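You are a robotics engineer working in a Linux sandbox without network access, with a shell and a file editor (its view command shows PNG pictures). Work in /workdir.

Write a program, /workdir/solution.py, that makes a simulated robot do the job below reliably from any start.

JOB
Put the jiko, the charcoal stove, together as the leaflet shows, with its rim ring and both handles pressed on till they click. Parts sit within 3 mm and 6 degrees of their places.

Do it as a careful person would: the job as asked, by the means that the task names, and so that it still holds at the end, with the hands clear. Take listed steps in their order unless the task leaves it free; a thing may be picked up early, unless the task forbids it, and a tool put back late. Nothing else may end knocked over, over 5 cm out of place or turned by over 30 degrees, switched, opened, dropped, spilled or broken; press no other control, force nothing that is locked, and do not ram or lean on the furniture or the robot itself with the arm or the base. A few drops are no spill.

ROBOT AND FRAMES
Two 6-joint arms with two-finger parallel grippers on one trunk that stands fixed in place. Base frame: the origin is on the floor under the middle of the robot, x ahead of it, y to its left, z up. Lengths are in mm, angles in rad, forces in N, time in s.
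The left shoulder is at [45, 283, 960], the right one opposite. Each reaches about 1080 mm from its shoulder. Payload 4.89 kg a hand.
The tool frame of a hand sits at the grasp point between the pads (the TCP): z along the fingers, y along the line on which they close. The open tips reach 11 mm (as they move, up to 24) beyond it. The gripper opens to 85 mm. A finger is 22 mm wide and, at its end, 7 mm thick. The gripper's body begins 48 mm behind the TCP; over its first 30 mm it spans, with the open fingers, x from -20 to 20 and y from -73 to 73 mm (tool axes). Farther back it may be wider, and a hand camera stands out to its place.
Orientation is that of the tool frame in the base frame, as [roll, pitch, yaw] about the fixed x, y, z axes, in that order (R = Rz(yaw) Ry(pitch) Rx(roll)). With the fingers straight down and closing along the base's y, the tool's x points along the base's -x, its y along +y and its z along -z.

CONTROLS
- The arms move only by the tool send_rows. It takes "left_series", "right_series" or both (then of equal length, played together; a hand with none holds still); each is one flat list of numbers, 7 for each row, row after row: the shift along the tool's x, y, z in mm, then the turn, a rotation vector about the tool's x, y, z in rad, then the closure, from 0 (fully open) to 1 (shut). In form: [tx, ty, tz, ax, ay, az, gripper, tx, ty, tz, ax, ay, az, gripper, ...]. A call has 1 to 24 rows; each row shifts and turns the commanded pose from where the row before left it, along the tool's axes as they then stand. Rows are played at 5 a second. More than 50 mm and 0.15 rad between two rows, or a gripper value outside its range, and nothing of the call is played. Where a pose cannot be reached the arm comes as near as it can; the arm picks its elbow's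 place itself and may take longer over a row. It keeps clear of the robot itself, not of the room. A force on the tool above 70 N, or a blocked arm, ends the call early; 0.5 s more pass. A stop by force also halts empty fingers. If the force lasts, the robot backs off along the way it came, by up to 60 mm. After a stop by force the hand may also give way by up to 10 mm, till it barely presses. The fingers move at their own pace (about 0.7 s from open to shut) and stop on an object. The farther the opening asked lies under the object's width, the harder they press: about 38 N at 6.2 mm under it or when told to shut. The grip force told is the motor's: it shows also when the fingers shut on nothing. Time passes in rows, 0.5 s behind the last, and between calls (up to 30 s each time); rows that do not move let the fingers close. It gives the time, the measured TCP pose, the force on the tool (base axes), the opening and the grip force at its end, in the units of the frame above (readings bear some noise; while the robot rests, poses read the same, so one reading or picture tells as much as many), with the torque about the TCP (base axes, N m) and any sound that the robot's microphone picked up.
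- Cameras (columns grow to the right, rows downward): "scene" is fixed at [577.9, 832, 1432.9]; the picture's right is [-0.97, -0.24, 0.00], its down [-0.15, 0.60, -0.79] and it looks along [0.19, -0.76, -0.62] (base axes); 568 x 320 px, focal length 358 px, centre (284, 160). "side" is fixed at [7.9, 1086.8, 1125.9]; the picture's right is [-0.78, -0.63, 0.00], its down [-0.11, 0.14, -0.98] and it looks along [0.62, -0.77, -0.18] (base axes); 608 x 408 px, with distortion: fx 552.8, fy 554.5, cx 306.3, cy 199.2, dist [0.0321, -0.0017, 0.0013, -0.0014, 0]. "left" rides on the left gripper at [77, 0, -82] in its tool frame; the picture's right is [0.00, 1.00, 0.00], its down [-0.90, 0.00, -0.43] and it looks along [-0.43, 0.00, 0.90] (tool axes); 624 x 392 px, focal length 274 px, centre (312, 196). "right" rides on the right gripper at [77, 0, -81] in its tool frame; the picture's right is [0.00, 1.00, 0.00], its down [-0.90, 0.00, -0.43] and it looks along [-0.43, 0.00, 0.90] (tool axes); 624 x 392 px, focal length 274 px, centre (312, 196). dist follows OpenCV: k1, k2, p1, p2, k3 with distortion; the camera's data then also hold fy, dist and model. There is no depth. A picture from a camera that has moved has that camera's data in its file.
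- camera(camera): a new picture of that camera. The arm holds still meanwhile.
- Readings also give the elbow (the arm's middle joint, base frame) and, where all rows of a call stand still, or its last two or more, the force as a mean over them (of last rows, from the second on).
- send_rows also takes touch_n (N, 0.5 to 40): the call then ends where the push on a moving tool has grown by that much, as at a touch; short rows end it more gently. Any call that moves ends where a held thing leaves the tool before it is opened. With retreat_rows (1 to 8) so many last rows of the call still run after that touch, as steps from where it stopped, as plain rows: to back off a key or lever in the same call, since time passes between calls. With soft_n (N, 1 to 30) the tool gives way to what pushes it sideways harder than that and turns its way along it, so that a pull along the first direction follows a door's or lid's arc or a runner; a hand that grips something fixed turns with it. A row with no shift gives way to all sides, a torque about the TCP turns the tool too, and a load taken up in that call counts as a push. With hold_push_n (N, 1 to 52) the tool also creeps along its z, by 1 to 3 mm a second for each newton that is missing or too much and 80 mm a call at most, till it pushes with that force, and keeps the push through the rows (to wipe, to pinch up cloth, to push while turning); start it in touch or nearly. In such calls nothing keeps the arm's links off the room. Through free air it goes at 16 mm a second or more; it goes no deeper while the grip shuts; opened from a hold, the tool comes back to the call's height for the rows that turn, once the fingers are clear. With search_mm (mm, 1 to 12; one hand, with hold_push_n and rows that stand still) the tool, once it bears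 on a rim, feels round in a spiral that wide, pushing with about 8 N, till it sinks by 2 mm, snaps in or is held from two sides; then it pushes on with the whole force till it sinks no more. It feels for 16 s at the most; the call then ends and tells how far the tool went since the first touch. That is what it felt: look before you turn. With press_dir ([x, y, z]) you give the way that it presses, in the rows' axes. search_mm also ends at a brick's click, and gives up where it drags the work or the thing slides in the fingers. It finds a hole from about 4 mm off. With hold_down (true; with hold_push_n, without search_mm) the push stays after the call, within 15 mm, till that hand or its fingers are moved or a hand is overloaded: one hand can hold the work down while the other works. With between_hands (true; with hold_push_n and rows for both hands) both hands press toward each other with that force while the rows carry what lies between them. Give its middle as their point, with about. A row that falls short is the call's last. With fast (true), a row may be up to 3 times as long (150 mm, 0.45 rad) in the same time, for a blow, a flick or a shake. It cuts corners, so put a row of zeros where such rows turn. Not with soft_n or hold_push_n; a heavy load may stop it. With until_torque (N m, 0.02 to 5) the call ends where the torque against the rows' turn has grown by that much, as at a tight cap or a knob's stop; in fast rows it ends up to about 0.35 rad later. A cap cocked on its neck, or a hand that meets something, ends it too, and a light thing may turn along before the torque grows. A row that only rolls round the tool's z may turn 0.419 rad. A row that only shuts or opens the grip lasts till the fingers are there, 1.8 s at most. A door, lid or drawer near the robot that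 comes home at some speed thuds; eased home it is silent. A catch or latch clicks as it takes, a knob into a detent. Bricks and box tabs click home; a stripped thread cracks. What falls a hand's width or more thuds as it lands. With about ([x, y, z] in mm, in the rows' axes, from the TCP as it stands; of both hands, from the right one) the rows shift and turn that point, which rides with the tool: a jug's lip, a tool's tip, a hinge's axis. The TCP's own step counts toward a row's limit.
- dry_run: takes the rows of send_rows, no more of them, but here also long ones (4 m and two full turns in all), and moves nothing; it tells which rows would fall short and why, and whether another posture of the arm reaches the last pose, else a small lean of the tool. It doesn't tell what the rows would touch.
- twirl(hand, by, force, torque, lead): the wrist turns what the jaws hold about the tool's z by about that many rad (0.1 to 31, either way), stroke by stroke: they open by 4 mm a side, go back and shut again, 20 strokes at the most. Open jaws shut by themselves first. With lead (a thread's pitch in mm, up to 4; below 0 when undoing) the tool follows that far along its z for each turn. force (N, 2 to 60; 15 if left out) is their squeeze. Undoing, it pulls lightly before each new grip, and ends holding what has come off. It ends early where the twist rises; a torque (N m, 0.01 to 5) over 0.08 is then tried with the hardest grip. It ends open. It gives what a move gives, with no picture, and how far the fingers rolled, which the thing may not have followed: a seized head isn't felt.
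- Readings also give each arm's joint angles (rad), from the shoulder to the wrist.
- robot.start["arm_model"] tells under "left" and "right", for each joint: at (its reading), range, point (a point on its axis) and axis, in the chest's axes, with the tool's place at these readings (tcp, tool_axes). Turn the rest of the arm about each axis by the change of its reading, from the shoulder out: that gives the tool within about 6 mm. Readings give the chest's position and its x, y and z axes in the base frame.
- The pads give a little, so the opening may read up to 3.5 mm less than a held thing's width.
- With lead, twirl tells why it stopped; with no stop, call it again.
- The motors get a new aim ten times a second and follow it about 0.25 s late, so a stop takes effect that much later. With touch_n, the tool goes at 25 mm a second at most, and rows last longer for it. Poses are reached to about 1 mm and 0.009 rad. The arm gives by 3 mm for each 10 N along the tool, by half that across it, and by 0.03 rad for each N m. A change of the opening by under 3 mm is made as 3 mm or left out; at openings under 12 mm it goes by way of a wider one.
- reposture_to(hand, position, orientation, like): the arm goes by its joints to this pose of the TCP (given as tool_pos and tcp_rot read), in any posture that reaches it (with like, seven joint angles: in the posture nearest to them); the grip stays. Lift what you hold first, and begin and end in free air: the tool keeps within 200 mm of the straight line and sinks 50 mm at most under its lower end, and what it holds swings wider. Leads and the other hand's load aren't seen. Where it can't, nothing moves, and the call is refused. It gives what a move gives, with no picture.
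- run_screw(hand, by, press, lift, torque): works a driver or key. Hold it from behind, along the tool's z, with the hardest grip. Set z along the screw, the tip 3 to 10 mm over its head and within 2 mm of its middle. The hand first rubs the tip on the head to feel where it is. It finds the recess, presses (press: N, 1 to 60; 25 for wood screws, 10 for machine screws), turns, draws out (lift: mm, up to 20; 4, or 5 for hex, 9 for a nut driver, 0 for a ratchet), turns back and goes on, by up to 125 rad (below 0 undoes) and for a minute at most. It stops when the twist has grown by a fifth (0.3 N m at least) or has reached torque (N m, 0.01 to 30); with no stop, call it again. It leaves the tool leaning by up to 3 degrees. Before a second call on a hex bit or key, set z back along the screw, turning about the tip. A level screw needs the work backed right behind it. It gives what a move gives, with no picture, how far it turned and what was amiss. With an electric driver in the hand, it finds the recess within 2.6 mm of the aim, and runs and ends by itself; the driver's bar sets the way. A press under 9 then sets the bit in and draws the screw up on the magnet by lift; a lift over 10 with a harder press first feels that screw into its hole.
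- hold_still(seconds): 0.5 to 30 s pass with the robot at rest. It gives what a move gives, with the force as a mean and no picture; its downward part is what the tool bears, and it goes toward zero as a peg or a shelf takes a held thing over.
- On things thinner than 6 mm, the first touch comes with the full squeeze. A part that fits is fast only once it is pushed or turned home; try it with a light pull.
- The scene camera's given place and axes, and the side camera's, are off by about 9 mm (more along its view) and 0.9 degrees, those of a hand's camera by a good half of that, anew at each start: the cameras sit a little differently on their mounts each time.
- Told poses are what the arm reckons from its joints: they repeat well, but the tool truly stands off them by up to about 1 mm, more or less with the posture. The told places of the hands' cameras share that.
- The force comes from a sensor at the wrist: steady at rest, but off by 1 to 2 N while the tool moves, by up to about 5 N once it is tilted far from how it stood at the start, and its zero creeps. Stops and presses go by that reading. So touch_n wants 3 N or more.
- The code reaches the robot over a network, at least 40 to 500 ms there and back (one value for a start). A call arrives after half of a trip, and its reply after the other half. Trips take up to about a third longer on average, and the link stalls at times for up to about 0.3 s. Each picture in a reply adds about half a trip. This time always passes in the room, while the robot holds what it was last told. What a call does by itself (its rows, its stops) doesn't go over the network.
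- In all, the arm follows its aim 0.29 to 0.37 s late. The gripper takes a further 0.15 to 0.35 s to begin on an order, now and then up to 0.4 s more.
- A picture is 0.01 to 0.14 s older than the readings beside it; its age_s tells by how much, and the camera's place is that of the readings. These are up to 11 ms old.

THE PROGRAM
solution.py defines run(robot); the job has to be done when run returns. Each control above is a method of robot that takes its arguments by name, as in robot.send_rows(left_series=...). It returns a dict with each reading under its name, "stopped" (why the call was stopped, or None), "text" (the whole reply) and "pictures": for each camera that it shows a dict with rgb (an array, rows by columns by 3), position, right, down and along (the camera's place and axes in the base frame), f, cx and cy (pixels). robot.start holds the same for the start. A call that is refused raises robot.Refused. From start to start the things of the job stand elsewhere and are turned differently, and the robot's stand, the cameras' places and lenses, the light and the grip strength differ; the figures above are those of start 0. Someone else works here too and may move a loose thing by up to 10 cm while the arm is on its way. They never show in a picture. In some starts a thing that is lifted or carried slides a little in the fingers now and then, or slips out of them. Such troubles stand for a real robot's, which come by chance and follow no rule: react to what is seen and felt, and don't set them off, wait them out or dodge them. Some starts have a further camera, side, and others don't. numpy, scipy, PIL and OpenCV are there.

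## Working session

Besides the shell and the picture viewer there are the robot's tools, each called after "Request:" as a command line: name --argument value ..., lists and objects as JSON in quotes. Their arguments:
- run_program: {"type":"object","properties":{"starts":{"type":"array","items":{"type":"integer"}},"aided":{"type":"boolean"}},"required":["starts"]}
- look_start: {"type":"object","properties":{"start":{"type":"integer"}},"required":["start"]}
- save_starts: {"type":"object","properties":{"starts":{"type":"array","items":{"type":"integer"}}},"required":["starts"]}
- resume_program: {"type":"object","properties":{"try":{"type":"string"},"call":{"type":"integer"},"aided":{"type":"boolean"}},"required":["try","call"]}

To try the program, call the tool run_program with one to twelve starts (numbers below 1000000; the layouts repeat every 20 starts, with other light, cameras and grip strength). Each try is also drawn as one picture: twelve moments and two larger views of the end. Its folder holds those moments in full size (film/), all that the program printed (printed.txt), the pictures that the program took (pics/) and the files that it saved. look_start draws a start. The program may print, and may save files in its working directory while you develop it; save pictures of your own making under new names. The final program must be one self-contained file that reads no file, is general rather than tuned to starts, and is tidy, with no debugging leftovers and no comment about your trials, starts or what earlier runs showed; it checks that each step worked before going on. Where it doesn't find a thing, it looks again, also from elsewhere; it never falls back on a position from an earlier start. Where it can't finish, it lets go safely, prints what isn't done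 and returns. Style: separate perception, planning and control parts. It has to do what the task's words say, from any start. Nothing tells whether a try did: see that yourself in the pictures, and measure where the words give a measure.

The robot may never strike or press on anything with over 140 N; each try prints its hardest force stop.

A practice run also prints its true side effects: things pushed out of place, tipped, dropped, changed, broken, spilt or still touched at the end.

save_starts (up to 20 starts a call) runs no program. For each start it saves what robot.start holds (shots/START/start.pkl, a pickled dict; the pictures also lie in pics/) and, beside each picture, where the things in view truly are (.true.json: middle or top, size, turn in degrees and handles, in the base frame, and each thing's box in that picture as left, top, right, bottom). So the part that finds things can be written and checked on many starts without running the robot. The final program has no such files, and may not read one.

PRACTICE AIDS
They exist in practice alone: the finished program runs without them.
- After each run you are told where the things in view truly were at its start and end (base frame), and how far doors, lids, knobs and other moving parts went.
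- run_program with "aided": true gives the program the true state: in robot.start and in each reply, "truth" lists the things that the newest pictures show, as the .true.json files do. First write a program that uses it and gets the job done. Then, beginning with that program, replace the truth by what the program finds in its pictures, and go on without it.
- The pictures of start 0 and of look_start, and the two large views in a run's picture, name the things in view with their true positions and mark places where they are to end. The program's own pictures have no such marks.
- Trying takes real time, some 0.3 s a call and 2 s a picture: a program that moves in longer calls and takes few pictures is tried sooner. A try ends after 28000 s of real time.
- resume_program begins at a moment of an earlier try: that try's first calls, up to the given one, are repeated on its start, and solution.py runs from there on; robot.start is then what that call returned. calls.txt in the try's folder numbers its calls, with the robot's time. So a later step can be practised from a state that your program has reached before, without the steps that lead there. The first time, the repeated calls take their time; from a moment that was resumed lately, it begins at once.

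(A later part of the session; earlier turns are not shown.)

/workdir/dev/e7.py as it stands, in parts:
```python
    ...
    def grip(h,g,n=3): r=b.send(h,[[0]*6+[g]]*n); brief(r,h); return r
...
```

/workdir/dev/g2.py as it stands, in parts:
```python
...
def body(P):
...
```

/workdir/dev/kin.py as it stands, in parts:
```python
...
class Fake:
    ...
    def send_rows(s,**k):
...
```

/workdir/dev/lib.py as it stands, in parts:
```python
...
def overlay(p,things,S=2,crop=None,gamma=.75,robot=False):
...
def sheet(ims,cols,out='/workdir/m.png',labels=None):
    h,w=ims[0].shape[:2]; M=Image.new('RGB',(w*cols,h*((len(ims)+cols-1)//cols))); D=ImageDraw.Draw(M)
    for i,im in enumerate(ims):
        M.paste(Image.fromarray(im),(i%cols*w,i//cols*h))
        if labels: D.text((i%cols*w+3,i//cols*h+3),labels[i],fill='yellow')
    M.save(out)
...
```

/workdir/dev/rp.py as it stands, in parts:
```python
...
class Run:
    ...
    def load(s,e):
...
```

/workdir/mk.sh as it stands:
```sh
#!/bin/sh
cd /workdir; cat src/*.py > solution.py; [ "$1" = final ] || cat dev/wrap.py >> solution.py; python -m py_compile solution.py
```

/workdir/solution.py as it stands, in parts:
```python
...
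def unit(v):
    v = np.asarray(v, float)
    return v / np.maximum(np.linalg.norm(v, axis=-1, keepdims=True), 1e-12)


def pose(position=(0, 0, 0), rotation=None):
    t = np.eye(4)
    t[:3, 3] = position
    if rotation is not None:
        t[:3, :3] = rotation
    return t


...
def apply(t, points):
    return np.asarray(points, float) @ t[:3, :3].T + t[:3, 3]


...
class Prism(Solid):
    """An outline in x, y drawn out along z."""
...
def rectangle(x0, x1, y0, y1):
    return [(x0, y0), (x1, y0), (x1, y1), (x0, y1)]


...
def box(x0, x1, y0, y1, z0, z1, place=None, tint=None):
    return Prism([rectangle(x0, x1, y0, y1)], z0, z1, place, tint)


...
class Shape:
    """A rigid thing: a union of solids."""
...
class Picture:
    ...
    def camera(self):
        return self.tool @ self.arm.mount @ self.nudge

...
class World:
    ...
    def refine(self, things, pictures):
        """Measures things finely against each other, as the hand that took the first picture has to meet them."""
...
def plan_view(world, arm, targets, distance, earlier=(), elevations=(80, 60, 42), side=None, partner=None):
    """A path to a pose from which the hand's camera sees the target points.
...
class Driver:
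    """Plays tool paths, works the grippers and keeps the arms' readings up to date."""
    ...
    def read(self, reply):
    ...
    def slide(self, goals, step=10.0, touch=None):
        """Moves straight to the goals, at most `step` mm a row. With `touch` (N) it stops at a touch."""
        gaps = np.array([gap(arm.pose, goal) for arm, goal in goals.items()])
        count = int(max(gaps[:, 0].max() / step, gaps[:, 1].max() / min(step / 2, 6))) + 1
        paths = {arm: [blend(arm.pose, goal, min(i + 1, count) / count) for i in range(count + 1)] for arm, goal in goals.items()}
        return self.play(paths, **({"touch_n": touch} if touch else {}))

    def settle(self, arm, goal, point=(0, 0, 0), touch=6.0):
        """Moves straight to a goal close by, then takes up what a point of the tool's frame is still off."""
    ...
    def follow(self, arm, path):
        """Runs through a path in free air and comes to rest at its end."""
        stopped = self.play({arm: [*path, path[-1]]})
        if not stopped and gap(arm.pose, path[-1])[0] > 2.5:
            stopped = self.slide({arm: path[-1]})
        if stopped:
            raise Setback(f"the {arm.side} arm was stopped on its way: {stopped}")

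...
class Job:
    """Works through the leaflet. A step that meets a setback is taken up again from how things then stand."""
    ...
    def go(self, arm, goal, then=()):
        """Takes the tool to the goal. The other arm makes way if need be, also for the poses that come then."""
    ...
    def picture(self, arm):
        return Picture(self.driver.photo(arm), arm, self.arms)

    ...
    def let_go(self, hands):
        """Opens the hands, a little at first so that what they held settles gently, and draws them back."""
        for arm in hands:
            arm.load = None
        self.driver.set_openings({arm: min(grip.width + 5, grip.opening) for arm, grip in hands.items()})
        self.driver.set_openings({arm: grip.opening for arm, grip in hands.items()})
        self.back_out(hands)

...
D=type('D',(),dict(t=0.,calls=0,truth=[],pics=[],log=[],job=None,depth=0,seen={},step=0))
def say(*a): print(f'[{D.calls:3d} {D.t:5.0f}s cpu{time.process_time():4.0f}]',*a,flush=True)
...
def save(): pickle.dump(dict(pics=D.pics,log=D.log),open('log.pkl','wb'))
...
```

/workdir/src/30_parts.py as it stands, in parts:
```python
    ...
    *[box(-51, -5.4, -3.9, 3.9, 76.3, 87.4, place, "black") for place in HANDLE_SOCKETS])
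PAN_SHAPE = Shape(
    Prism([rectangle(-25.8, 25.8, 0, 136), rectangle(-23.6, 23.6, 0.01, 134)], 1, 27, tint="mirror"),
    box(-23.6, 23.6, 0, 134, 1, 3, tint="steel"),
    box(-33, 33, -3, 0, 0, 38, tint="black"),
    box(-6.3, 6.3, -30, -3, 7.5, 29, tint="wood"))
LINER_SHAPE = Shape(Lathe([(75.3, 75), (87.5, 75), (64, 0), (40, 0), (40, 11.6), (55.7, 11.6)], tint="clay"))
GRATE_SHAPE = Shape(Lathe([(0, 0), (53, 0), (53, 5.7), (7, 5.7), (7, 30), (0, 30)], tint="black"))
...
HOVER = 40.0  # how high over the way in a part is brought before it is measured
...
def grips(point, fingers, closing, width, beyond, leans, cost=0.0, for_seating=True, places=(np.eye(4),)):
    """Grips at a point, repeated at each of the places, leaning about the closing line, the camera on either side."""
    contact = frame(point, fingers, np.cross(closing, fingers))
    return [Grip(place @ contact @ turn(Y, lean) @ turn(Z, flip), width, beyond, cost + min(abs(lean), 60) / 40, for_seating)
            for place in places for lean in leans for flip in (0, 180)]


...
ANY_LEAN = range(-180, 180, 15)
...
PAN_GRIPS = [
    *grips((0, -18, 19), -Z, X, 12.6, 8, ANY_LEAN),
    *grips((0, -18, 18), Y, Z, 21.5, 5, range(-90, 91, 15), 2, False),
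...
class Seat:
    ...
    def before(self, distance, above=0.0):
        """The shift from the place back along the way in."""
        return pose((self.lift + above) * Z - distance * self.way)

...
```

View /workdir/runs/012_start13/film.png

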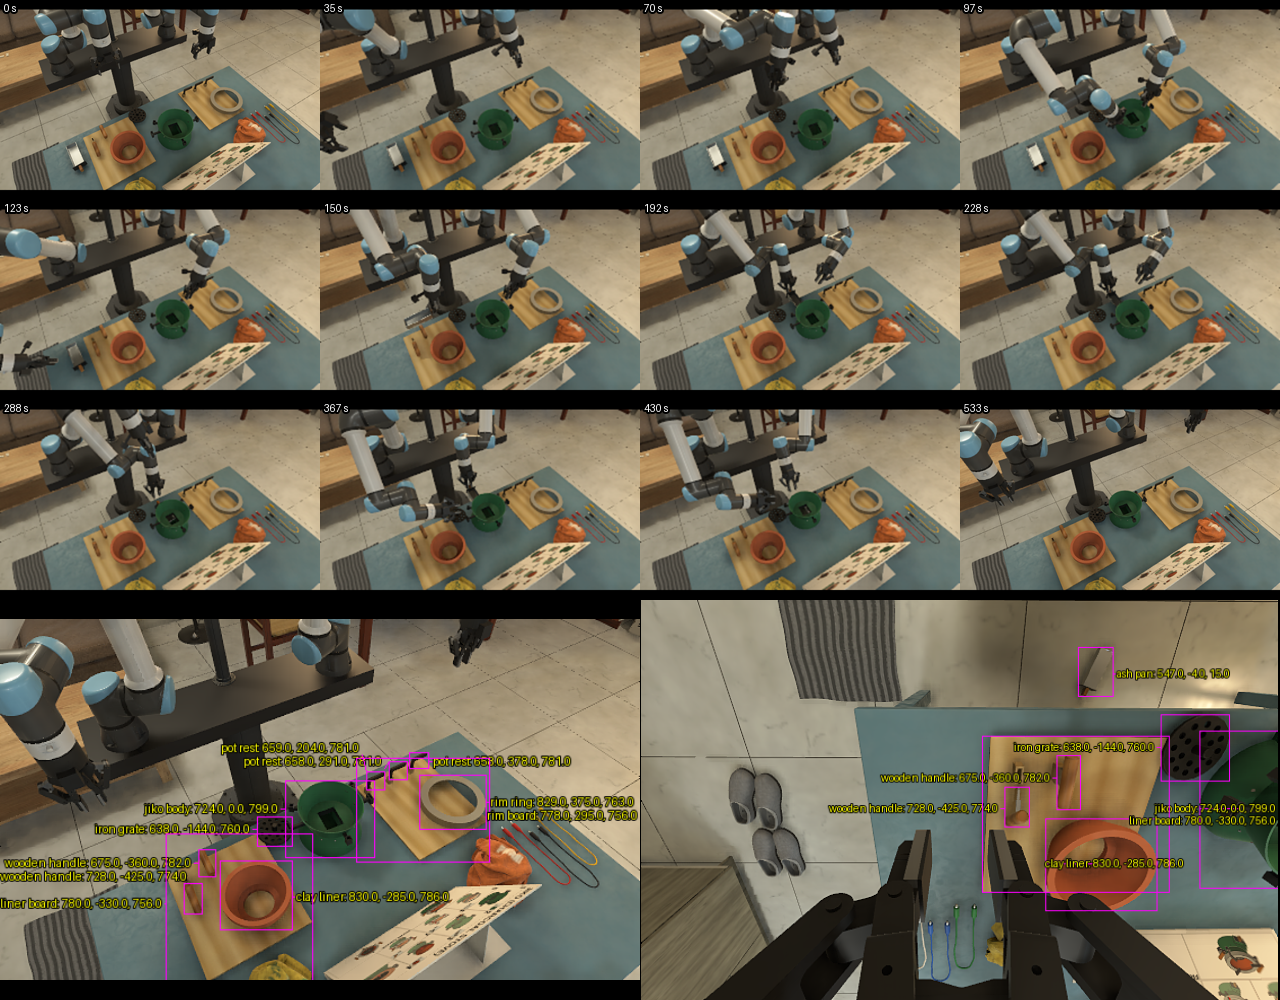

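```bash
cd /workdir && cut -c1-220 runs/012_start1/printed.txt | grep -n -v "see body\|fine body" | head -120
```

```text
1:[  2     0s cpu   1]   read_scene 
2:[  2     0s cpu   1]   survey 
3:[ 26    43s cpu   4]     found body       1875/0.85 err [-0.4  1.4  1. ] yaw 0 tilt 0/0
4:[ 26    43s cpu   5]     found clay liner 1017/0.89 err [ 0.2 -1.5  0.3] yaw 0 tilt 0/0
5:[ 26    43s cpu   5]     found grate      279/0.92 err [-0.4 -0.5 -6.4] yaw 0 tilt 1/0
6:[ 26    43s cpu   6]     found rim ring   683/0.92 err [0.2 0.5 1.2] yaw 0 tilt 0/0
7:[ 26    43s cpu   8]     found liner board 776/0.84 err [-0.  -0.4  1.6] yaw -0 tilt 0/0
8:[ 26    43s cpu   8]     found rim board  812/0.93 err [-0.1  0.6  1.1] yaw -0 tilt 0/0
9:[ 26    43s cpu  13]     found pot rest   118/0.74 err [ 0.4 -0.2 -1.4] yaw -0 tilt 2/1
10:[ 26    43s cpu  13]     found pot rest   101/0.78 err [ 0.1 -0.  -1.5] yaw -1 tilt 1/1
11:[ 26    43s cpu  13]     found pot rest   92/0.67 err [ 0.2  0.3 -1.5] yaw -1 tilt 1/1
12:[ 26    43s cpu  14]     found handle     147/0.89 err [ 0.3  0.2 -0.6] yaw 0 tilt 82/81
13:[ 26    43s cpu  14]     found handle     137/0.89 err [-0.6  0.3 -0.3] yaw -6 tilt 80/81
14:[ 26    43s cpu  14]   stand_body ========
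15:[ 26    43s cpu  14]   fill ======== ash pan 0
16:[ 26    43s cpu  14]   survey 
17:[ 53   115s cpu  15]   SETBACK no ash pan is to be seen
18:[ 53   115s cpu  15]   fill ======== ash pan 0
19:[ 53   115s cpu  15]   survey 
20:[ 79   170s cpu  17]   SETBACK no ash pan is to be seen
21:[ 79   170s cpu  17]   fill ======== ash pan 0
22:[ 79   170s cpu  17]   survey 
23:[102   212s cpu  19]   SETBACK no ash pan is to be seen
24:[102   212s cpu  19]   fill ======== ash pan 0
25:[102   212s cpu  19]   survey 
26:[128   269s cpu  21]     found ash pan    217/0.76 err [-0.1  1.1 -0. ] yaw 0 tilt 4/5
27:[132   278s cpu  22]     see ash pan    153/0.70 155/0.72 moved 1.0mm 1.5d err [-1.   1.2  0.2] yaw 0 tilt 5/5
28:[132   278s cpu  22]   close_in ash pan w13 pt[  0. -18.  19.] r [ 824.2 -372.9  788.1] lean 10 slack 0.95
29:[135   284s cpu  22]     see ash pan    44/0.73 moved 3.7mm 2.1d err [-0.1 -1.1 -2.5] yaw -0 tilt 4/5
30:[135   284s cpu  22]     fine ash pan   moved 1.1mm 0.4d err [-0.1  1.8  0. ] yaw -0 tilt 4/5 
31:[140   294s cpu  23]     widths [14.1] [array([-0.1, -0.9, -0.8])]
32:[142   296s cpu  23]     see ash pan    20/0.71 -2/0.39 moved 2.8mm 1.3d err [ 0.9 -0.5 -0.2] yaw 0 tilt 4/5
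33:[142   296s cpu  23]   insert r [640.8  60.3 781.1] lean 14 slack 0.63
35:[148   314s cpu  25]     see ash pan    75/0.79 moved 1.9mm 1.3d err [-0.3 -1.1  0. ] yaw -1 tilt 0/1
36:[148   314s cpu  25]     fine ash pan   moved 0.6mm 0.2d err [-0.5 -0.5  0. ] yaw -1 tilt 0/1 
39:[154   321s cpu  25]     see ash pan    98/0.67 99/0.69 moved 0.6mm 0.7d err [-0.7  0.   0.7] yaw -0 tilt 1/1
40:[154   321s cpu  25]     fine ash pan   moved 0.4mm 0.3d err [-0.5 -0.4  0.6] yaw 0 tilt 1/1 
42:[159   328s cpu  25]        stopped in row 4 (right hand): the force on the tool changed by as much as was asked; the  | heard None r [511.1  77.7 783.2] F[ 0.1 -0.2 -0.2] w14.1
44:[165   333s cpu  26]     see ash pan    58/0.56 -39/0.23 moved 1.9mm 1.1d err [-2.9 -1.   0.3] yaw -0 tilt 1/1
45:[165   333s cpu  26]     fine ash pan   moved 1.9mm 1.2d err [-1.7  0.4 -0.1] yaw 0 tilt 1/1 
47:[169   338s cpu  26]        stopped in row 4 (right hand): the force on the tool changed by as much as was asked; the  | heard None r [510.2  76.5 782.6] F[-0.5  0.7 -0.8] w14.1
49:[175   344s cpu  26]     see ash pan    78/0.63 -30/0.29 moved 0.6mm 0.2d err [-1.  -0.2  0.1] yaw 0 tilt 1/1
50:[175   344s cpu  26]     fine ash pan   moved 0.7mm 0.5d err [-0.7 -0.6  0.4] yaw -0 tilt 0/1 
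52:[179   349s cpu  26]        stopped in row 4 (right hand): the force on the tool changed by as much as was asked; the  | heard None r [510.3  77.7 782.4] F[-0.3  0.5 -1.5] w14.1
53:[180   351s cpu  26]   SETBACK the ash pan did not find its opening
54:[180   351s cpu  26]   fill ======== ash pan 0
55:[180   351s cpu  26]   insert r [642.   61.3 780.1] lean 14 slack 0.63
57:[184   355s cpu  28]     see ash pan    75/0.77 moved 0.6mm 0.9d err [-0.2 -1.3  0.2] yaw -0 tilt 1/0
58:[184   355s cpu  28]     fine ash pan   moved 0.6mm 0.1d err [-0.1 -0.8 -0.2] yaw -0 tilt 1/0 
61:[190   362s cpu  28]     see ash pan    87/0.60 -49/0.30 moved 0.7mm 0.9d err [-1.1  0.3 -0.1] yaw 0 tilt 0/1
62:[190   362s cpu  28]     fine ash pan   moved 0.6mm 0.1d err [-0.9 -0.2 -0.2] yaw 0 tilt 0/1 
64:[196   376s cpu  28]        stopped in row 13 (right hand): the force on the tool changed by as much as was asked; the | heard None r [642.   60.1 783.5] F[-1.5  0.7 -0.7] w14.1
65:[196   376s cpu  28]   let_go r [642.   60.1 783.5] F[-1.5  0.7 -0.7] w14.1
66:[199   383s cpu  28]   check 
68:[201   383s cpu  28]     see ash pan    34/0.77 moved 1.9mm 1.9d err [ 0.3  0.8 -0.4] yaw 1 tilt 1/0
69:[201   383s cpu  28]     fine ash pan   moved 1.6mm 1.0d err [-0.5  1.2  0.9] yaw 2 tilt 2/0 SEAT 3.4mm 2.7d
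71:[201   383s cpu  28]   find_body 
74:[214   422s cpu  40]     see ash pan    61/0.68 29/0.60 moved 1.6mm 2.5d err [-0.3  2.8  0.3] yaw 1 tilt 3/0
75:[214   422s cpu  40]     fine ash pan   moved 1.2mm 0.4d err [-1.3  3.4  0.6] yaw 1 tilt 3/0 SEAT 4.1mm 2.9d
77:[214   422s cpu  40]   SETBACK the ash pan is not in its place
78:[214   422s cpu  40]   fill ======== ash pan 0
79:[218   437s cpu  45]     see ash pan    42/0.73 38/0.65 moved 1.2mm 0.7d err [-0.8  2.6 -0.1] yaw 1 tilt 2/0
80:[218   437s cpu  45]   close_in ash pan w13 pt[  0. -18.  19.] l [641.8  60.  781.3] lean 15 slack 0.75
81:[222   448s cpu  46]     see ash pan    24/0.72 -9/0.50 moved 1.6mm 2.2d err [0.4 1.4 0.1] yaw 1 tilt 2/0
82:[222   448s cpu  46]     fine ash pan   moved 1.7mm 1.8d err [0.  1.3 0.6] yaw 1 tilt 2/0 
83:[225   455s cpu  46]     widths [14.1] [array([-0.5, -0. , -0.3])]
84:[227   458s cpu  46]     see ash pan    9/0.62 9/0.62 moved 2.7mm 1.9d err [-0.2 -0.6 11.6] yaw -1 tilt 1/11
85:[227   458s cpu  46]   insert l [642.3  60.1 779. ] lean 17 slack 0.71
87:[231   466s cpu  48]   SETBACK the body has been moved
88:[231   466s cpu  48]   fill ======== ash pan 0
89:[231   466s cpu  48]   insert l [642.3  60.1 779. ] lean 17 slack 0.71
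91:[235   470s cpu  49]   SETBACK the body has been moved
92:[235   470s cpu  49]   fill ======== ash pan 0
93:[235   470s cpu  49]   insert l [642.3  60.1 779. ] lean 17 slack 0.71
95:[239   475s cpu  51]   SETBACK the body has been moved
96:[239   475s cpu  51]   fill ======== ash pan 0
97:[239   475s cpu  51]   insert l [642.3  60.1 779. ] lean 17 slack 0.71
99:[243   479s cpu  52]   SETBACK the body has been moved
100:[243   479s cpu  52]   fill ======== ash pan 0
101:[243   479s cpu  52]   insert l [642.3  60.1 779. ] lean 17 slack 0.71
103:[247   483s cpu  53]   SETBACK the body has been moved
104:Not done: fitting the ash pan, fitting the clay liner, fitting the grate, fitting the rim ring, fitting the pot rest, fitting the pot rest, fitting the pot rest, fitting the handle, fitting the handle. Last setback: the 
105:[247   483s cpu  53]   set_down 
106:[248   489s cpu  58]   SETBACK there is no free way for the left arm
107:[248   489s cpu  58]   set_down 
108:[248   489s cpu  63]   SETBACK there is no free way for the left arm
109:[248   489s cpu  63]   set_down 
110:[248   489s cpu  68]   SETBACK there is no free way for the left arm
111:[248   489s cpu  68]   set_down 
112:[248   489s cpu  72]   SETBACK there is no free way for the left arm
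113:[248   489s cpu  72]   set_down 
114:[248   489s cpu  77]   SETBACK there is no free way for the left arm
115:[248   489s cpu  77]   set_down 
116:[248   489s cpu  82]   SETBACK there is no free way for the left arm
117:[248   489s cpu  82]   set_down 
118:[248   489s cpu  86]   SETBACK there is no free way for the left arm
119:[248   489s cpu  86]   set_down 
120:[248   489s cpu  90]   SETBACK there is no free way for the left arm
121:[248   489s cpu  90]   set_down 
122:[248   489s cpu  94]   SETBACK there is no free way for the left arm
123:[248   489s cpu  94]   set_down 
124:[248   489s cpu  98]   SETBACK there is no free way for the left arm
125:[248   489s cpu  98] END rss 184
```

```bash
cd /workdir && sed -n 55,72p runs/012_start13/calls.txt | cut -c1-200 && cat > dev/x1.py <<'EOF'

def xinsert(self, arm, seat, place):
    world, driver, thing = self.world, self.driver, arm.load
    other=world.other(arm); robot=driver.robot
    def tool(back, above=0.0): return world.body.pose @ seat.before(back, above) @ place @ arm.grip.tool
    def tip(): return apply(arm.hold, seat.tip)
    def way(): return world.body.pose[:3, :3] @ seat.way
    def short_by(): return (apply(tool(0), tip()) - apply(arm.pose, tip())) @ way()
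    def truth(tag):
        p=self.picture(other); say(tag,'short %.1f'%short_by(),arm.pose[:3,3],arm.force,[(t['name'],t['centre'],t['yaw'],t['tilt']) for t in p.truth0 if t['name'] in('ash pan','jiko body')]) if 0 else say(tag,'short %.1f'%short_by(),arm.pose[:3,3],arm.force,[(t['name'],t['centre'],t['yaw'],t['tilt']) for t in D.last if t['name'] in('ash pan','jiko body')])
        return p
    def raw(rows,**k):
        r=robot.send_rows(**{arm.side+'_series':[float(v) for row in rows for v in row]},**k); driver.read(r); say('RAW',k,'\n',r['text'][:900]); return r
    self.go(arm, tool(seat.entry + 10, HOVER), [tool(seat.short)])
    driver.settle(arm, tool(seat.entry + 10), tip())
    targets = apply(world.body.pose @ seat.poses[0], np.array([[0,-5,15],[0,0,15],[20,0,30],[-20,0,30],[0,-30,25]]))
    pics=[self.picture(arm)]; earlier=[]
    for el in ((75,60),(20,),(45,)):
        path=plan_view(world,other,targets,130,earlier,el,None,[arm.pose])
        if path:
            driver.follow(other,path); pics.append(truth('view %s'%(el,))); earlier.append(unit(targets[0]-pics[-1].camera[:3,3]))
    world.refine([thing,world.body],pics)
    path=plan_view(world,other,targets,190,[],(45,30),None,[arm.pose,tool(0)])
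    driver.follow(other,path)
    side=np.cross(way(),Z)
    for dx,dz in ((0,0),(3,0),(-3,0),(0,-5)):
        driver.settle(arm, pose(dx*side+dz*Z)@tool(seat.entry + 4), tip()); truth(f'before {dx} {dz}')
        d=(arm.pose[:3,:3].T@way()).tolist()
        raw([[0,0,0,0,0,0,arm.closure]]*2,hold_push_n=8,search_mm=5,press_dir=d); truth('after search')
        if dx==0 and dz==-5: break
        driver.slide({arm: pose((short_by()-seat.entry-8)*way())@arm.pose},step=8)
    n=int(short_by()/6)+1
    d=arm.pose[:3,:3].T@way()
    raw([[*(6*d),0,0,0,arm.closure]]*min(n,24),soft_n=2,touch_n=8); truth('after soft')
    raw([[0,0,0,0,0,0,arm.closure]]*10,hold_push_n=6,press_dir=d.tolist()); truth('after push')
    self.let_go({arm:arm.grip}); truth('free')
    save(); raise SystemExit
Job.insert=xinsert
_ph=Driver.photo
def photo(s,arm):
    r=s.robot.camera(camera=arm.side); D.last=r.get('truth',[]); return r['pictures'][arm.side]
Driver.photo=photo
_r=run
def run(robot):
    try: _r(robot)
    except SystemExit: pass
EOF
python - <<'EOF'
import re
p='/workdir/src/30_parts.py'; s=open(p).read()
a=s.index('PAN_SHAPE = Shape('); b=s.index('LINER_SHAPE')
s=s[:a]+'''PAN_SHAPE = Shape(
    Prism([rectangle(-26, 26, 0, 131), rectangle(-24, 24, 0.01, 130)], 1.4, 27.8, tint="mirror"),
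    box(-24, 24, 0, 130, 1.4, 3.4, tint="steel"),
    box(-32.6, 32.6, -2.4, 0, 0, 38, tint="black"),
    box(-6.9, 6.9, -30, -2.4, 8, 30.6, tint="wood"))
'''+s[b:]
s=s.replace("*grips((0, -18, 19), -Z, X, 12.6, 8, ANY_LEAN)","*grips((0, -18, 19), -Z, X, 14, 8, ANY_LEAN)")
open(p,'w').write(s)
EOF
./mk.sh; cat dev/x1.py >> solution.py; python -m py_compile solution.py
```

```text
55 134.5 s send_rows
56 137.1 s send_rows
57 139.5 s send_rows
58 142.6 s send_rows
59 143.1 s camera
60 149.6 s send_rows
61 155.6 s send_rows
62 157.3 s send_rows
63 162.1 s send_rows
64 162.5 s camera
65 163.2 s camera
66 166.6 s send_rows
67 167.1 s camera
68 167.8 s camera
69 169.9 s send_rows
70 171.4 s send_rows
71 173.3 s send_rows
72 175.1 s send_rows
```

Request:
resume_program --try "012_start13" --call 59 --aided true

```text
start 13: the program ran to its end; ended at 298 s after 52 calls; force stops 0; side effects: none; picture: runs/013_start13/film.png
truly, at the start (base frame, mm): jiko body middle [863.0, -25.0, 799.0], turned -99.0 degrees; ash pan middle [719.0, -530.0, 759.0], turned 93.0 degrees; clay liner middle [830.0, -285.0, 786.0], turned -90.0 degrees; iron grate middle [638.0, -144.0, 760.0], turned -125.0 degrees; pot rest middle [658.0, 378.0, 781.0], turned -90.0 degrees; pot rest middle [658.0, 291.0, 781.0], turned -90.0 degrees; pot rest middle [659.0, 204.0, 781.0], turned -90.0 degrees; rim ring middle [829.0, 375.0, 763.0], turned -59.0 degrees; wooden handle middle [675.0, -360.0, 782.0], turned -90.0 degrees; wooden handle middle [728.0, -425.0, 774.0], turned 84.0 degrees; rim board middle [778.0, 295.0, 756.0], turned -90.0 degrees; liner board middle [780.0, -330.0, 756.0], turned -90.0 degrees
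truly, at the end (base frame, mm): jiko body middle [807.0, 0.0, 799.0], turned -91.0 degrees; ash pan middle [612.0, -2.0, 759.0], turned -91.0 degrees; clay liner middle [830.0, -285.0, 786.0], turned -90.0 degrees; iron grate middle [638.0, -144.0, 760.0], turned -125.0 degrees; pot rest middle [658.0, 378.0, 781.0], turned -90.0 degrees; pot rest middle [658.0, 291.0, 781.0], turned -90.0 degrees; pot rest middle [659.0, 204.0, 781.0], turned -90.0 degrees; rim ring middle [829.0, 375.0, 763.0], turned -59.0 degrees; wooden handle middle [675.0, -360.0, 782.0], turned -90.0 degrees; wooden handle middle [728.0, -425.0, 774.0], turned 84.0 degrees; rim board middle [778.0, 295.0, 756.0], turned -90.0 degrees; liner board middle [780.0, -330.0, 756.0], turned -90.0 degrees
 284s cpu   5] RAW {'soft_n': 2, 'touch_n': 8} 
 t: 283.8
left_tool_pos: [606.5, 113.3, 833.9]
left_tcp_rot: [2.077, -0.15, 0.43]
left_force: [-2.2, -3.1, 0.6]
left_wrist_torque: [0.31, -0.08, 0.41]
left_width: 18.8
left_gripper_force: 0.1
left_joint angles: [-0.028, 0.752, 0.0, 2.204, 3.662, 0.681, -2.482]
left_elbow: [350.9, 421.1, 1269.9]
right_tool_pos: [533.7, -2.1, 775.8]
right_tcp_rot: [-3.126, -0.255, -0.014]
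right_force: [-0.1, 0.3, -0.7]
right_wrist_torque: [-0.06, -0.05, 0.01]
right_width: 14.0
right_gripper_force: 32.8
right_joint angles: [0.557, 0.614, 0.0, 1.908, 2.745, 1.695, -2.587]
right_elbow: [264.0, -285.0, 1307.0]
right joints allow a turn about the tool's z of: [5.585, -0.349]
chest position: [0.0, 0.0, 960.1]
chest axes: [[1.0, 0.0, 0.0001], [0.0, 1.0, 0.0], [-0.0001, 0.0, 1.0]]
stopped in row 3 (right hand): the force on the tool changed by as much as was asked; the commanded pose now lies on the row's line, as 
[ 46   284s cpu   5] after soft short 131.1 [533.7  -2.1 775.8] [-0.1  0.3 -0.7] [('jiko body', [807.0, 0.0, 799.0], -91.0, 0), ('ash pan', [608.0, -2.0, 759.0], -91.0, 0)]
[ 47   288s cpu   5] RAW {'hold_push_n': 6, 'press_dir': [0.9663486471954125, -0.0054963316942704885, 0.2571771420665186]} 
 t: 287.8
left_tool_pos: [606.4, 113.4, 833.9]
left_tcp_rot: [2.077, -0.15, 0.43]
left_force: [-2.1, -3.1, 0.6]
left_mean force: [-2.23, -3.1, 0.47]
left_wrist_torque: [0.3, -0.08, 0.4]
left_width: 18.8
left_gripper_force: 0.1
left_joint angles: [-0.028, 0.752, 0.0, 2.204, 3.662, 0.681, -2.482]
left_elbow: [350.9, 421.1, 1269.9]
right_tool_pos: [537.1, -2.1, 776.0]
right_tcp_rot: [-3.129, -0.252, -0.012]
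right_force: [-6.9, 0.2, 0.4]
right_mean force: [-4.59, -0.06, 0.03]
right_wrist_torque: [-0.01, -0.02, 0.0]
right_width: 14.0
right_gripper_force: 32.2
right_joint angles: [0.555, 0.618, 0.0, 1.897, 2.735, 1.695, -2.59]
right_elbow: [265.9, -284.0, 1306.0]
right joints allow a turn about the tool's z of: [5.585, -0.349]
chest position: [-0.1, 0.0, 960.1]
chest axes: [[1.0, 0.0, 0.0002], [0.0, 1.0, 0.0], [-0.0002, 0.0, 1.0]]
[ 48   288s cpu   5] after push short 127.7 [537.1  -2.1 776. ] [-6.9  0.2  0.4] [('jiko body', [807.0, 0.0, 799.0], -91.0, 0), ('ash pan', [612.0, -2.0, 759.0], -91.0, 0)]
[ 48   288s cpu   5]   let_go r [537.1  -2.1 776. ] F[-6.9  0.2  0.4] w14.0
[ 52   297s cpu   5] free short 140.8 [524.   -2.5 834.2] [ 0.   0.1 -1.2] [('jiko body', [807.0, 0.0, 799.0], -91.0, 0), ('ash pan', [612.0, -2.0, 759.0], -91.0, 0)]
```

```bash
cd /workdir && grep -v "^left_\|chest\|elbow\|joint\|gripper_force\|right_width\|^ t:" runs/013_start13/printed.txt | cut -c1-420; ls runs/013_start13/pics | tail -20
```

```text
resumed from /workdir/runs/012_start13/state_59.pkl
[  2   143s cpu   1]   fill ======== ash pan 0
[ 10   170s cpu   2] view (75, 60) short 146.2 [518.7   1.8 778.9] [ 0.   1.  -1.7] [('jiko body', [801.0, 0.0, 799.0], -90.0, 0), ('ash pan', [595.0, 2.0, 764.0], -90.0, 1)]
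[ 12   176s cpu   3] view (20,) short 146.1 [518.8   1.9 778.9] [ 0.   1.2 -1.6] [('jiko body', [801.0, 0.0, 799.0], -90.0, 0), ('ash pan', [595.0, 2.0, 764.0], -90.0, 1)]
[ 14   183s cpu   3] view (45,) short 146.1 [518.8   1.8 778.9] [ 0.3  1.2 -1.6] [('jiko body', [801.0, 0.0, 799.0], -90.0, 0), ('ash pan', [595.0, 2.0, 764.0], -90.0, 1)]
[ 14   183s cpu   4]     fine ash pan   moved 1.4mm 1.2d err [-1.4 -0.3 -0.1] yaw -0 tilt 1/1 
[ 14   183s cpu   4]     fine body      moved 1.3mm 0.1d err [-1.4 -0.4 -0.3] yaw -1 tilt 0/0 
[ 20   194s cpu   5] before 0 0 short 139.7 [525.1   1.2 783.2] [ 0.2  0.5 -1.4] [('jiko body', [801.0, 0.0, 799.0], -90.0, 0), ('ash pan', [601.0, 2.0, 766.0], -90.0, 0)]
[ 21   208s cpu   5] RAW {'hold_push_n': 8, 'search_mm': 5, 'press_dir': [0.9676472914924902, 0.008422857611339412, 0.2521661649327818]} 
right_tool_pos: [604.9, 0.0, 783.8]
right_tcp_rot: [-3.131, -0.255, -0.003]
right_force: [-0.2, 0.4, -1.8]
right_mean force: [-0.12, 0.56, -1.59]
right_wrist_torque: [-0.04, 0.04, -0.01]
[ 22   208s cpu   5] after search short 59.9 [604.9   0.  783.8] [-0.2  0.4 -1.8] [('jiko body', [801.0, 0.0, 799.0], -90.0, 0), ('ash pan', [681.0, 0.0, 766.0], -90.0, 0)]
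[ 27   217s cpu   5] before 3 0 short 140.9 [523.9  -1.8 783.1] [ 0.   0.3 -1.3] [('jiko body', [801.0, 0.0, 799.0], -90.0, 0), ('ash pan', [600.0, -1.0, 766.0], -90.0, 0)]
[ 28   229s cpu   5] RAW {'hold_push_n': 8, 'search_mm': 5, 'press_dir': [0.9676472914924902, 0.008422857611339412, 0.2521661649327818]} 
right_tool_pos: [603.8, -1.2, 783.1]
right_tcp_rot: [-3.14, -0.258, 0.012]
right_force: [-0.5, 0.6, -1.2]
right_mean force: [-1.02, 0.71, -1.46]
right_wrist_torque: [-0.07, -0.02, -0.01]
the right tool went since the first touch: [70.8, 0.3, 0.3]
[ 29   229s cpu   5] after search short 61.0 [603.8  -1.2 783.1] [-0.5  0.6 -1.2] [('jiko body', [801.0, 0.0, 799.0], -90.0, 0), ('ash pan', [680.0, 0.0, 766.0], -89.0, 0)]
[ 35   240s cpu   5] before -3 0 short 140.4 [524.4   4.1 782. ] [-0.1  0.3 -1.7] [('jiko body', [801.0, 0.0, 799.0], -90.0, 0), ('ash pan', [600.0, 4.0, 765.0], -90.0, 0)]
[ 36   253s cpu   5] RAW {'hold_push_n': 8, 'search_mm': 5, 'press_dir': [0.9663897053522569, 0.0032173694236855717, 0.2570614438673562]} 
right_tool_pos: [603.7, 3.4, 781.6]
right_tcp_rot: [-3.135, -0.262, -0.012]
right_force: [-1.4, -1.9, -0.9]
right_mean force: [-0.96, -1.28, -1.34]
right_wrist_torque: [-0.16, -0.02, -0.2]
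[ 37   253s cpu   5] after search short 61.1 [603.7   3.4 781.6] [-1.4 -1.9 -0.9] [('jiko body', [801.0, 0.0, 799.0], -90.0, 0), ('ash pan', [680.0, 2.0, 765.0], -91.0, 0)]
[ 42   262s cpu   5] before 0 -5 short 140.7 [524.1   1.1 778. ] [ 0.2  0.  -1.6] [('jiko body', [801.0, 0.0, 799.0], -90.0, 0), ('ash pan', [600.0, 1.0, 761.0], -90.0, 0)]
[ 43   282s cpu   5] RAW {'hold_push_n': 8, 'search_mm': 5, 'press_dir': [0.9668954026685685, 0.005433341053702059, 0.25511518791201104]} 
right_tool_pos: [530.5, -2.8, 776.2]
right_tcp_rot: [-3.127, -0.26, -0.018]
right_force: [-8.8, -2.6, 1.9]
right_mean force: [-7.91, 0.51, -0.01]
right_wrist_torque: [-0.13, 0.01, -0.14]
the right tool went since the first touch: [0.8, -3.9, -1.7]
[ 44   282s cpu   5] after search short 134.2 [530.5  -2.8 776.2] [-8.8 -2.6  1.9] [('jiko body', [801.0, 0.0, 799.0], -90.0, 0), ('ash pan', [606.0, -3.0, 759.0], -91.0, 0)]
[ 45   284s cpu   5]        stopped in row 3 (right hand): the force on the tool changed by as much as was asked; the  | heard None r [533.7  -2.1 775.8] F[-0.1  0.3 -0.7] w14.0
[ 45   284s cpu   5] RAW {'soft_n': 2, 'touch_n': 8} 
right_tool_pos: [533.7, -2.1, 775.8]
right_tcp_rot: [-3.126, -0.255, -0.014]
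right_force: [-0.1, 0.3, -0.7]
right_wrist_torque: [-0.06, -0.05, 0.01]
stopped in row 3 (right hand): the force on the tool changed by as much as was asked; the commanded pose now lies on the row's line, as 
[ 46   284s cpu   5] after soft short 131.1 [533.7  -2.1 775.8] [-0.1  0.3 -0.7] [('jiko body', [807.0, 0.0, 799.0], -91.0, 0), ('ash pan', [608.0, -2.0, 759.0], -91.0, 0)]
[ 47   288s cpu   5] RAW {'hold_push_n': 6, 'press_dir': [0.9663486471954125, -0.0054963316942704885, 0.2571771420665186]} 
right_tool_pos: [537.1, -2.1, 776.0]
right_tcp_rot: [-3.129, -0.252, -0.012]
right_force: [-6.9, 0.2, 0.4]
right_mean force: [-4.59, -0.06, 0.03]
right_wrist_torque: [-0.01, -0.02, 0.0]
[ 48   288s cpu   5] after push short 127.7 [537.1  -2.1 776. ] [-6.9  0.2  0.4] [('jiko body', [807.0, 0.0, 799.0], -91.0, 0), ('ash pan', [612.0, -2.0, 759.0], -91.0, 0)]
[ 48   288s cpu   5]   let_go r [537.1  -2.1 776. ] F[-6.9  0.2  0.4] w14.0
[ 52   297s cpu   5] free short 140.8 [524.   -2.5 834.2] [ 0.   0.1 -1.2] [('jiko body', [807.0, 0.0, 799.0], -91.0, 0), ('ash pan', [612.0, -2.0, 759.0], -91.0, 0)]
105_left.json
105_left.png
110_left.json
110_left.png
113_left.json
113_left.png
119_left.json
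119_left.png
122_left.json
122_left.png
127_left.json
127_left.png
130_left.json
130_left.png
132_left.json
132_left.png
134_left.json
134_left.png
139_left.json
139_left.png
```

```bash
cd /workdir && cat > dev/a5.py <<'EOF'
exec(open('/workdir/dev/rp.py').read())
r=Run('013_start13'); e=r.log[-1]; print(e['name'],e['call'])
w,a,ps=r.load(e); w.refine(*a); pan=a[0][0]; c=apply(pan.pose,[0,140,14])
ims=[]
for p in ps[1:]:
    ims+=[raw(p,c,(640,420),4,.6),overlay(p,[pan,w.body],4,(c,(640,420)),.6)]
sheet(ims,2)
EOF
python dev/a5.py
```

```text
refine 14
```

View /workdir/m.png

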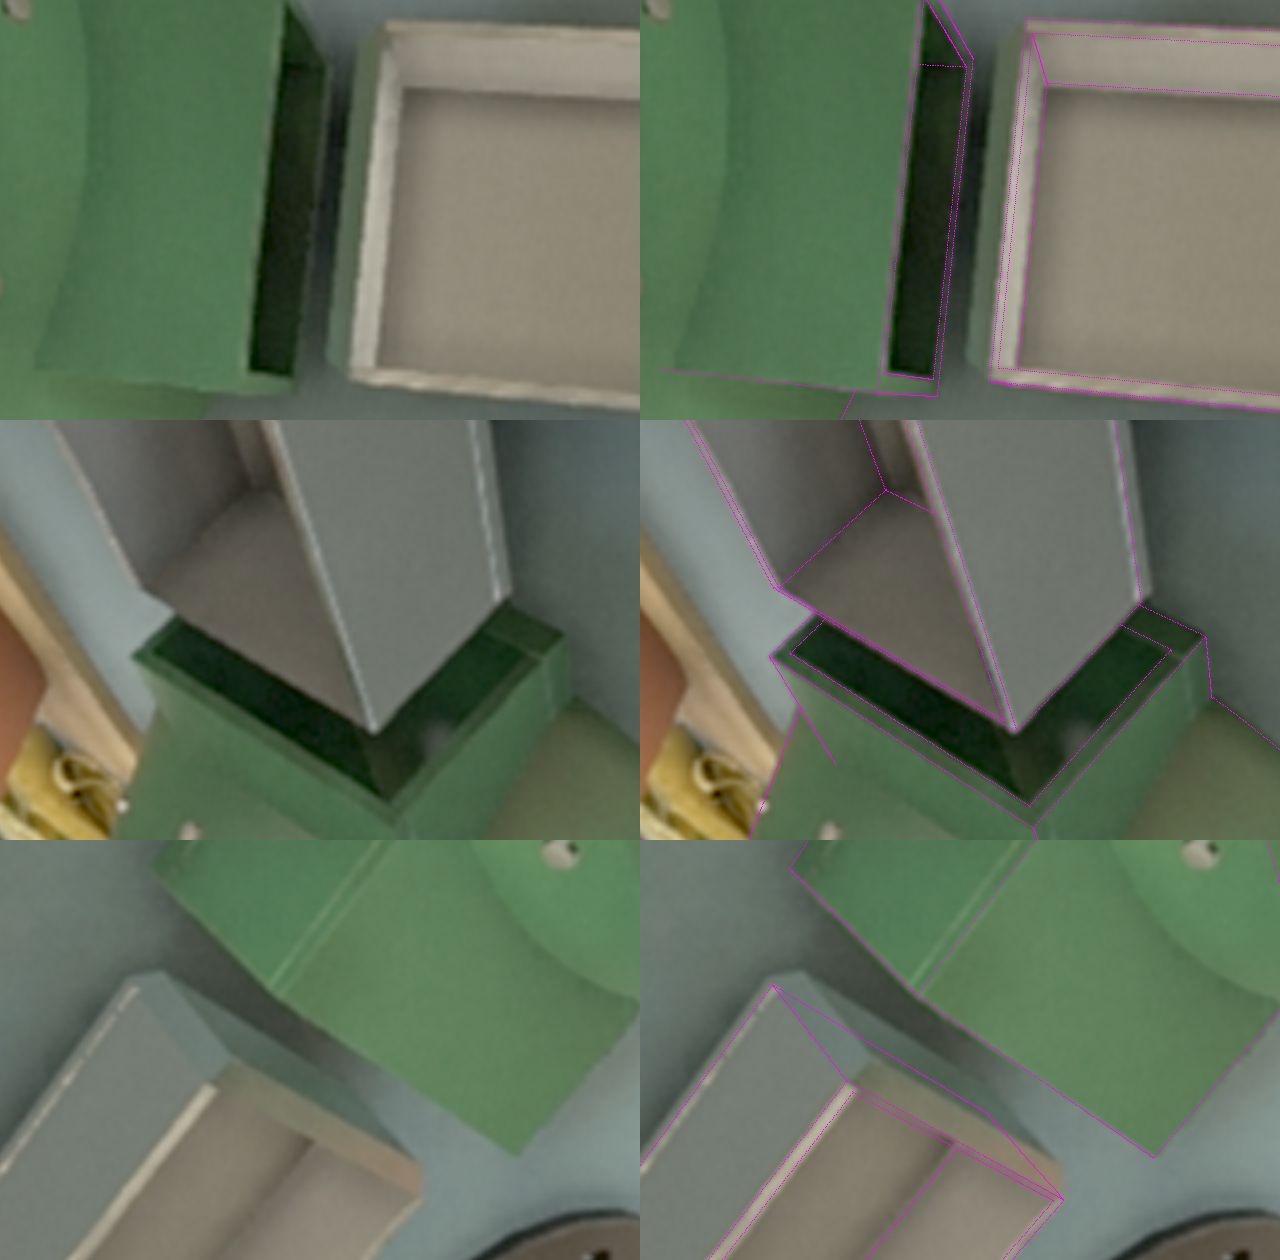

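```bash
cd /workdir && cat dev/t7.py dev/data.py; sed -n 1,60p dev/collect.py
```

```text
exec(open('/workdir/dev/t2.py').read().split("if __name__")[0])
_l=likeness; LOG=[]
def likeness(t,p,o):
    v=_l(t,p,o); t.score=v; LOG.append(t); return v
for k in map(int,sys.argv[1:]):
    r=runs()[k]; arms,P,T=pictures(r); S=[p for p in P if p.name=='survey']; B=[p for p in P if p.name=='body']
    if '115' not in r: S=S+B[1:3]+B[4:6]
    else: T=T[:12]
    LOG.clear(); t0=time.process_time()
    w=World(arms); w.read_scene(S); print(r,f'{time.process_time()-t0:.0f}s table {w.table:.1f} edge {w.top.low[:2]} {w.top.high[:2]} n={len(w.things)}')
    for t in w.things: print(f'   {t.kind.name:12s} {t.score[0]:.2f} {t.score[1]:5.0f} {err(t,T):48s} rest:',' '.join(f'{b:.0f}/{a:.2f}' for b,a in sorted([u.score[::-1] for u in LOG if (u.kind is t.kind or {u.kind,t.kind}<={*BOARDS}) and u not in w.things and np.linalg.norm(u.middle-t.middle)<40 and (u.kind is not t.kind or gap(u.pose,t.pose)[0]>5 or gap(u.pose,t.pose)[1]>30)])[::-1][:3]))
import pickle,glob,cv2,numpy as np
def runs(): return sorted(glob.glob('/workdir/runs/01[01]_start*'),key=lambda f:int(f.split('start')[1]))
def load(run):
    out=pickle.load(open(run+'/data.pkl','rb'))
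    for o in out: o['pic']['rgb']=cv2.imdecode(o['pic'].pop('png'),1)
    return out
def unblocked(blockers, eye, points, slack=0.6):
    reach = np.linalg.norm(points - eye, axis=1)
    rays = (points - eye) / reach[:, None]
    free = np.ones(len(points), bool)
    for shape, place in blockers:
        free &= shape.cast(apply(inv(place), eye), rays @ place[:3, :3])[0] > reach - slack
    return free
import pickle,time
from types import SimpleNamespace as NS
def run(robot):
    d=Driver(robot); L,R=d.arms
    world=NS(arms=d.arms,table=740.,far=1060.,things=[])
    out=[]; truth={}
    def snap(arm,name):
        r=robot.camera(camera=arm.side)
        for t in r['truth']: truth[(t['name'],tuple(t['centre']))]=t
        pic=dict(r['pictures'][arm.side]); pic['png']=cv2.imencode('.png',pic.pop('rgb'))[1]
        out.append(dict(name=name,side=arm.side,pic=pic,truth=r['truth'],arms=[(a.pose,a.width,a.mount) for a in d.arms]))
    def go(arm,T):
        t=time.process_time(); p=plan_route(Obstacles(world,arm),T); d.follow(arm,p)
    def look(arm,name,pts,dist,earlier,**k):
        t=time.process_time(); p=plan_view(world,arm,pts,dist,earlier,**k); 
        if p: d.follow(arm,p); snap(arm,name); earlier.append(unit(pts.mean(0)-(arm.pose@arm.mount)[:3,3]))
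    park=lambda a:pose((600,a.outward*520,1090),DOWN)
    go(R,pose((690,-520,1090),DOWN)); snap(R,'survey')
    for p in((690,420),(800,250),(760,40)): go(L,pose((*p,1090),DOWN)); snap(L,'survey')
    go(L,park(L))
    for p in((800,-390),(690,-250),(780,-60)): go(R,pose((*p,1090),DOWN)); snap(R,'survey')
    T=lambda n:[t for k,t in truth.items() if k[0]==n]
    def add(shape,P): world.things.append(NS(kind=NS(shape=shape),pose=P))
    for t in truth.values():
        if t['name'] not in('leaflet','jiko body') and 'shirt' not in t['name']:
            s=np.array(t['size'])/2; 
            if t['tilt']>10: s[:]=s.max()
            add(Shape(box(-s[0],s[0],-s[1],s[1],-s[2],s[2])),shift(*t['centre'])@turn(Z,t['yaw']))
    t=T('jiko body')[0]; B=shift(*t['centre'])@turn(Z,t['yaw'])@shift(0,-6.9,-59); add(BODY_SHAPE,B)
    tops=np.array([apply(B@s,(0,0,108)) for s in REST_SOCKETS]+[apply(B@s,(0,0,95)) for s in HANDLE_SOCKETS])
    for arm,names in((R,('wooden handle','ash pan','iron grate','clay liner')),(L,('rim ring','pot rest'))):
        e=[]
        for i in range(3): look(arm,'body',tops,270,e)
        for n in names:
            for t in T(n)[:2]:
                e=[]
                for i in range(2 if n in('wooden handle','ash pan') else 1): look(arm,n,np.array([t['centre'][:2]+[t['foot_top_z'][1]]]),240 if n in('clay liner','rim ring','ash pan') else 190,e)
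        go(arm,park(arm))
    if B[0,3]>900:
        go(L,pose((700,100,1030),DOWN)@turn(Z,-60)); e=[]
        for w,side in((85,Y),(20,X),(0,Y)):
            d.set_opening(w,L); look(R,'hand',apply(L.pose,[(0,0,-50.)]),220,e,elevations=(15,30),side=L.pose[:3,:3]@(X if side is Y else Y))
    pickle.dump(out,open('data.pkl','wb'))
    print([(t['centre'],t['yaw']) for t in truth.values() if t['name']=='leaflet'])
```

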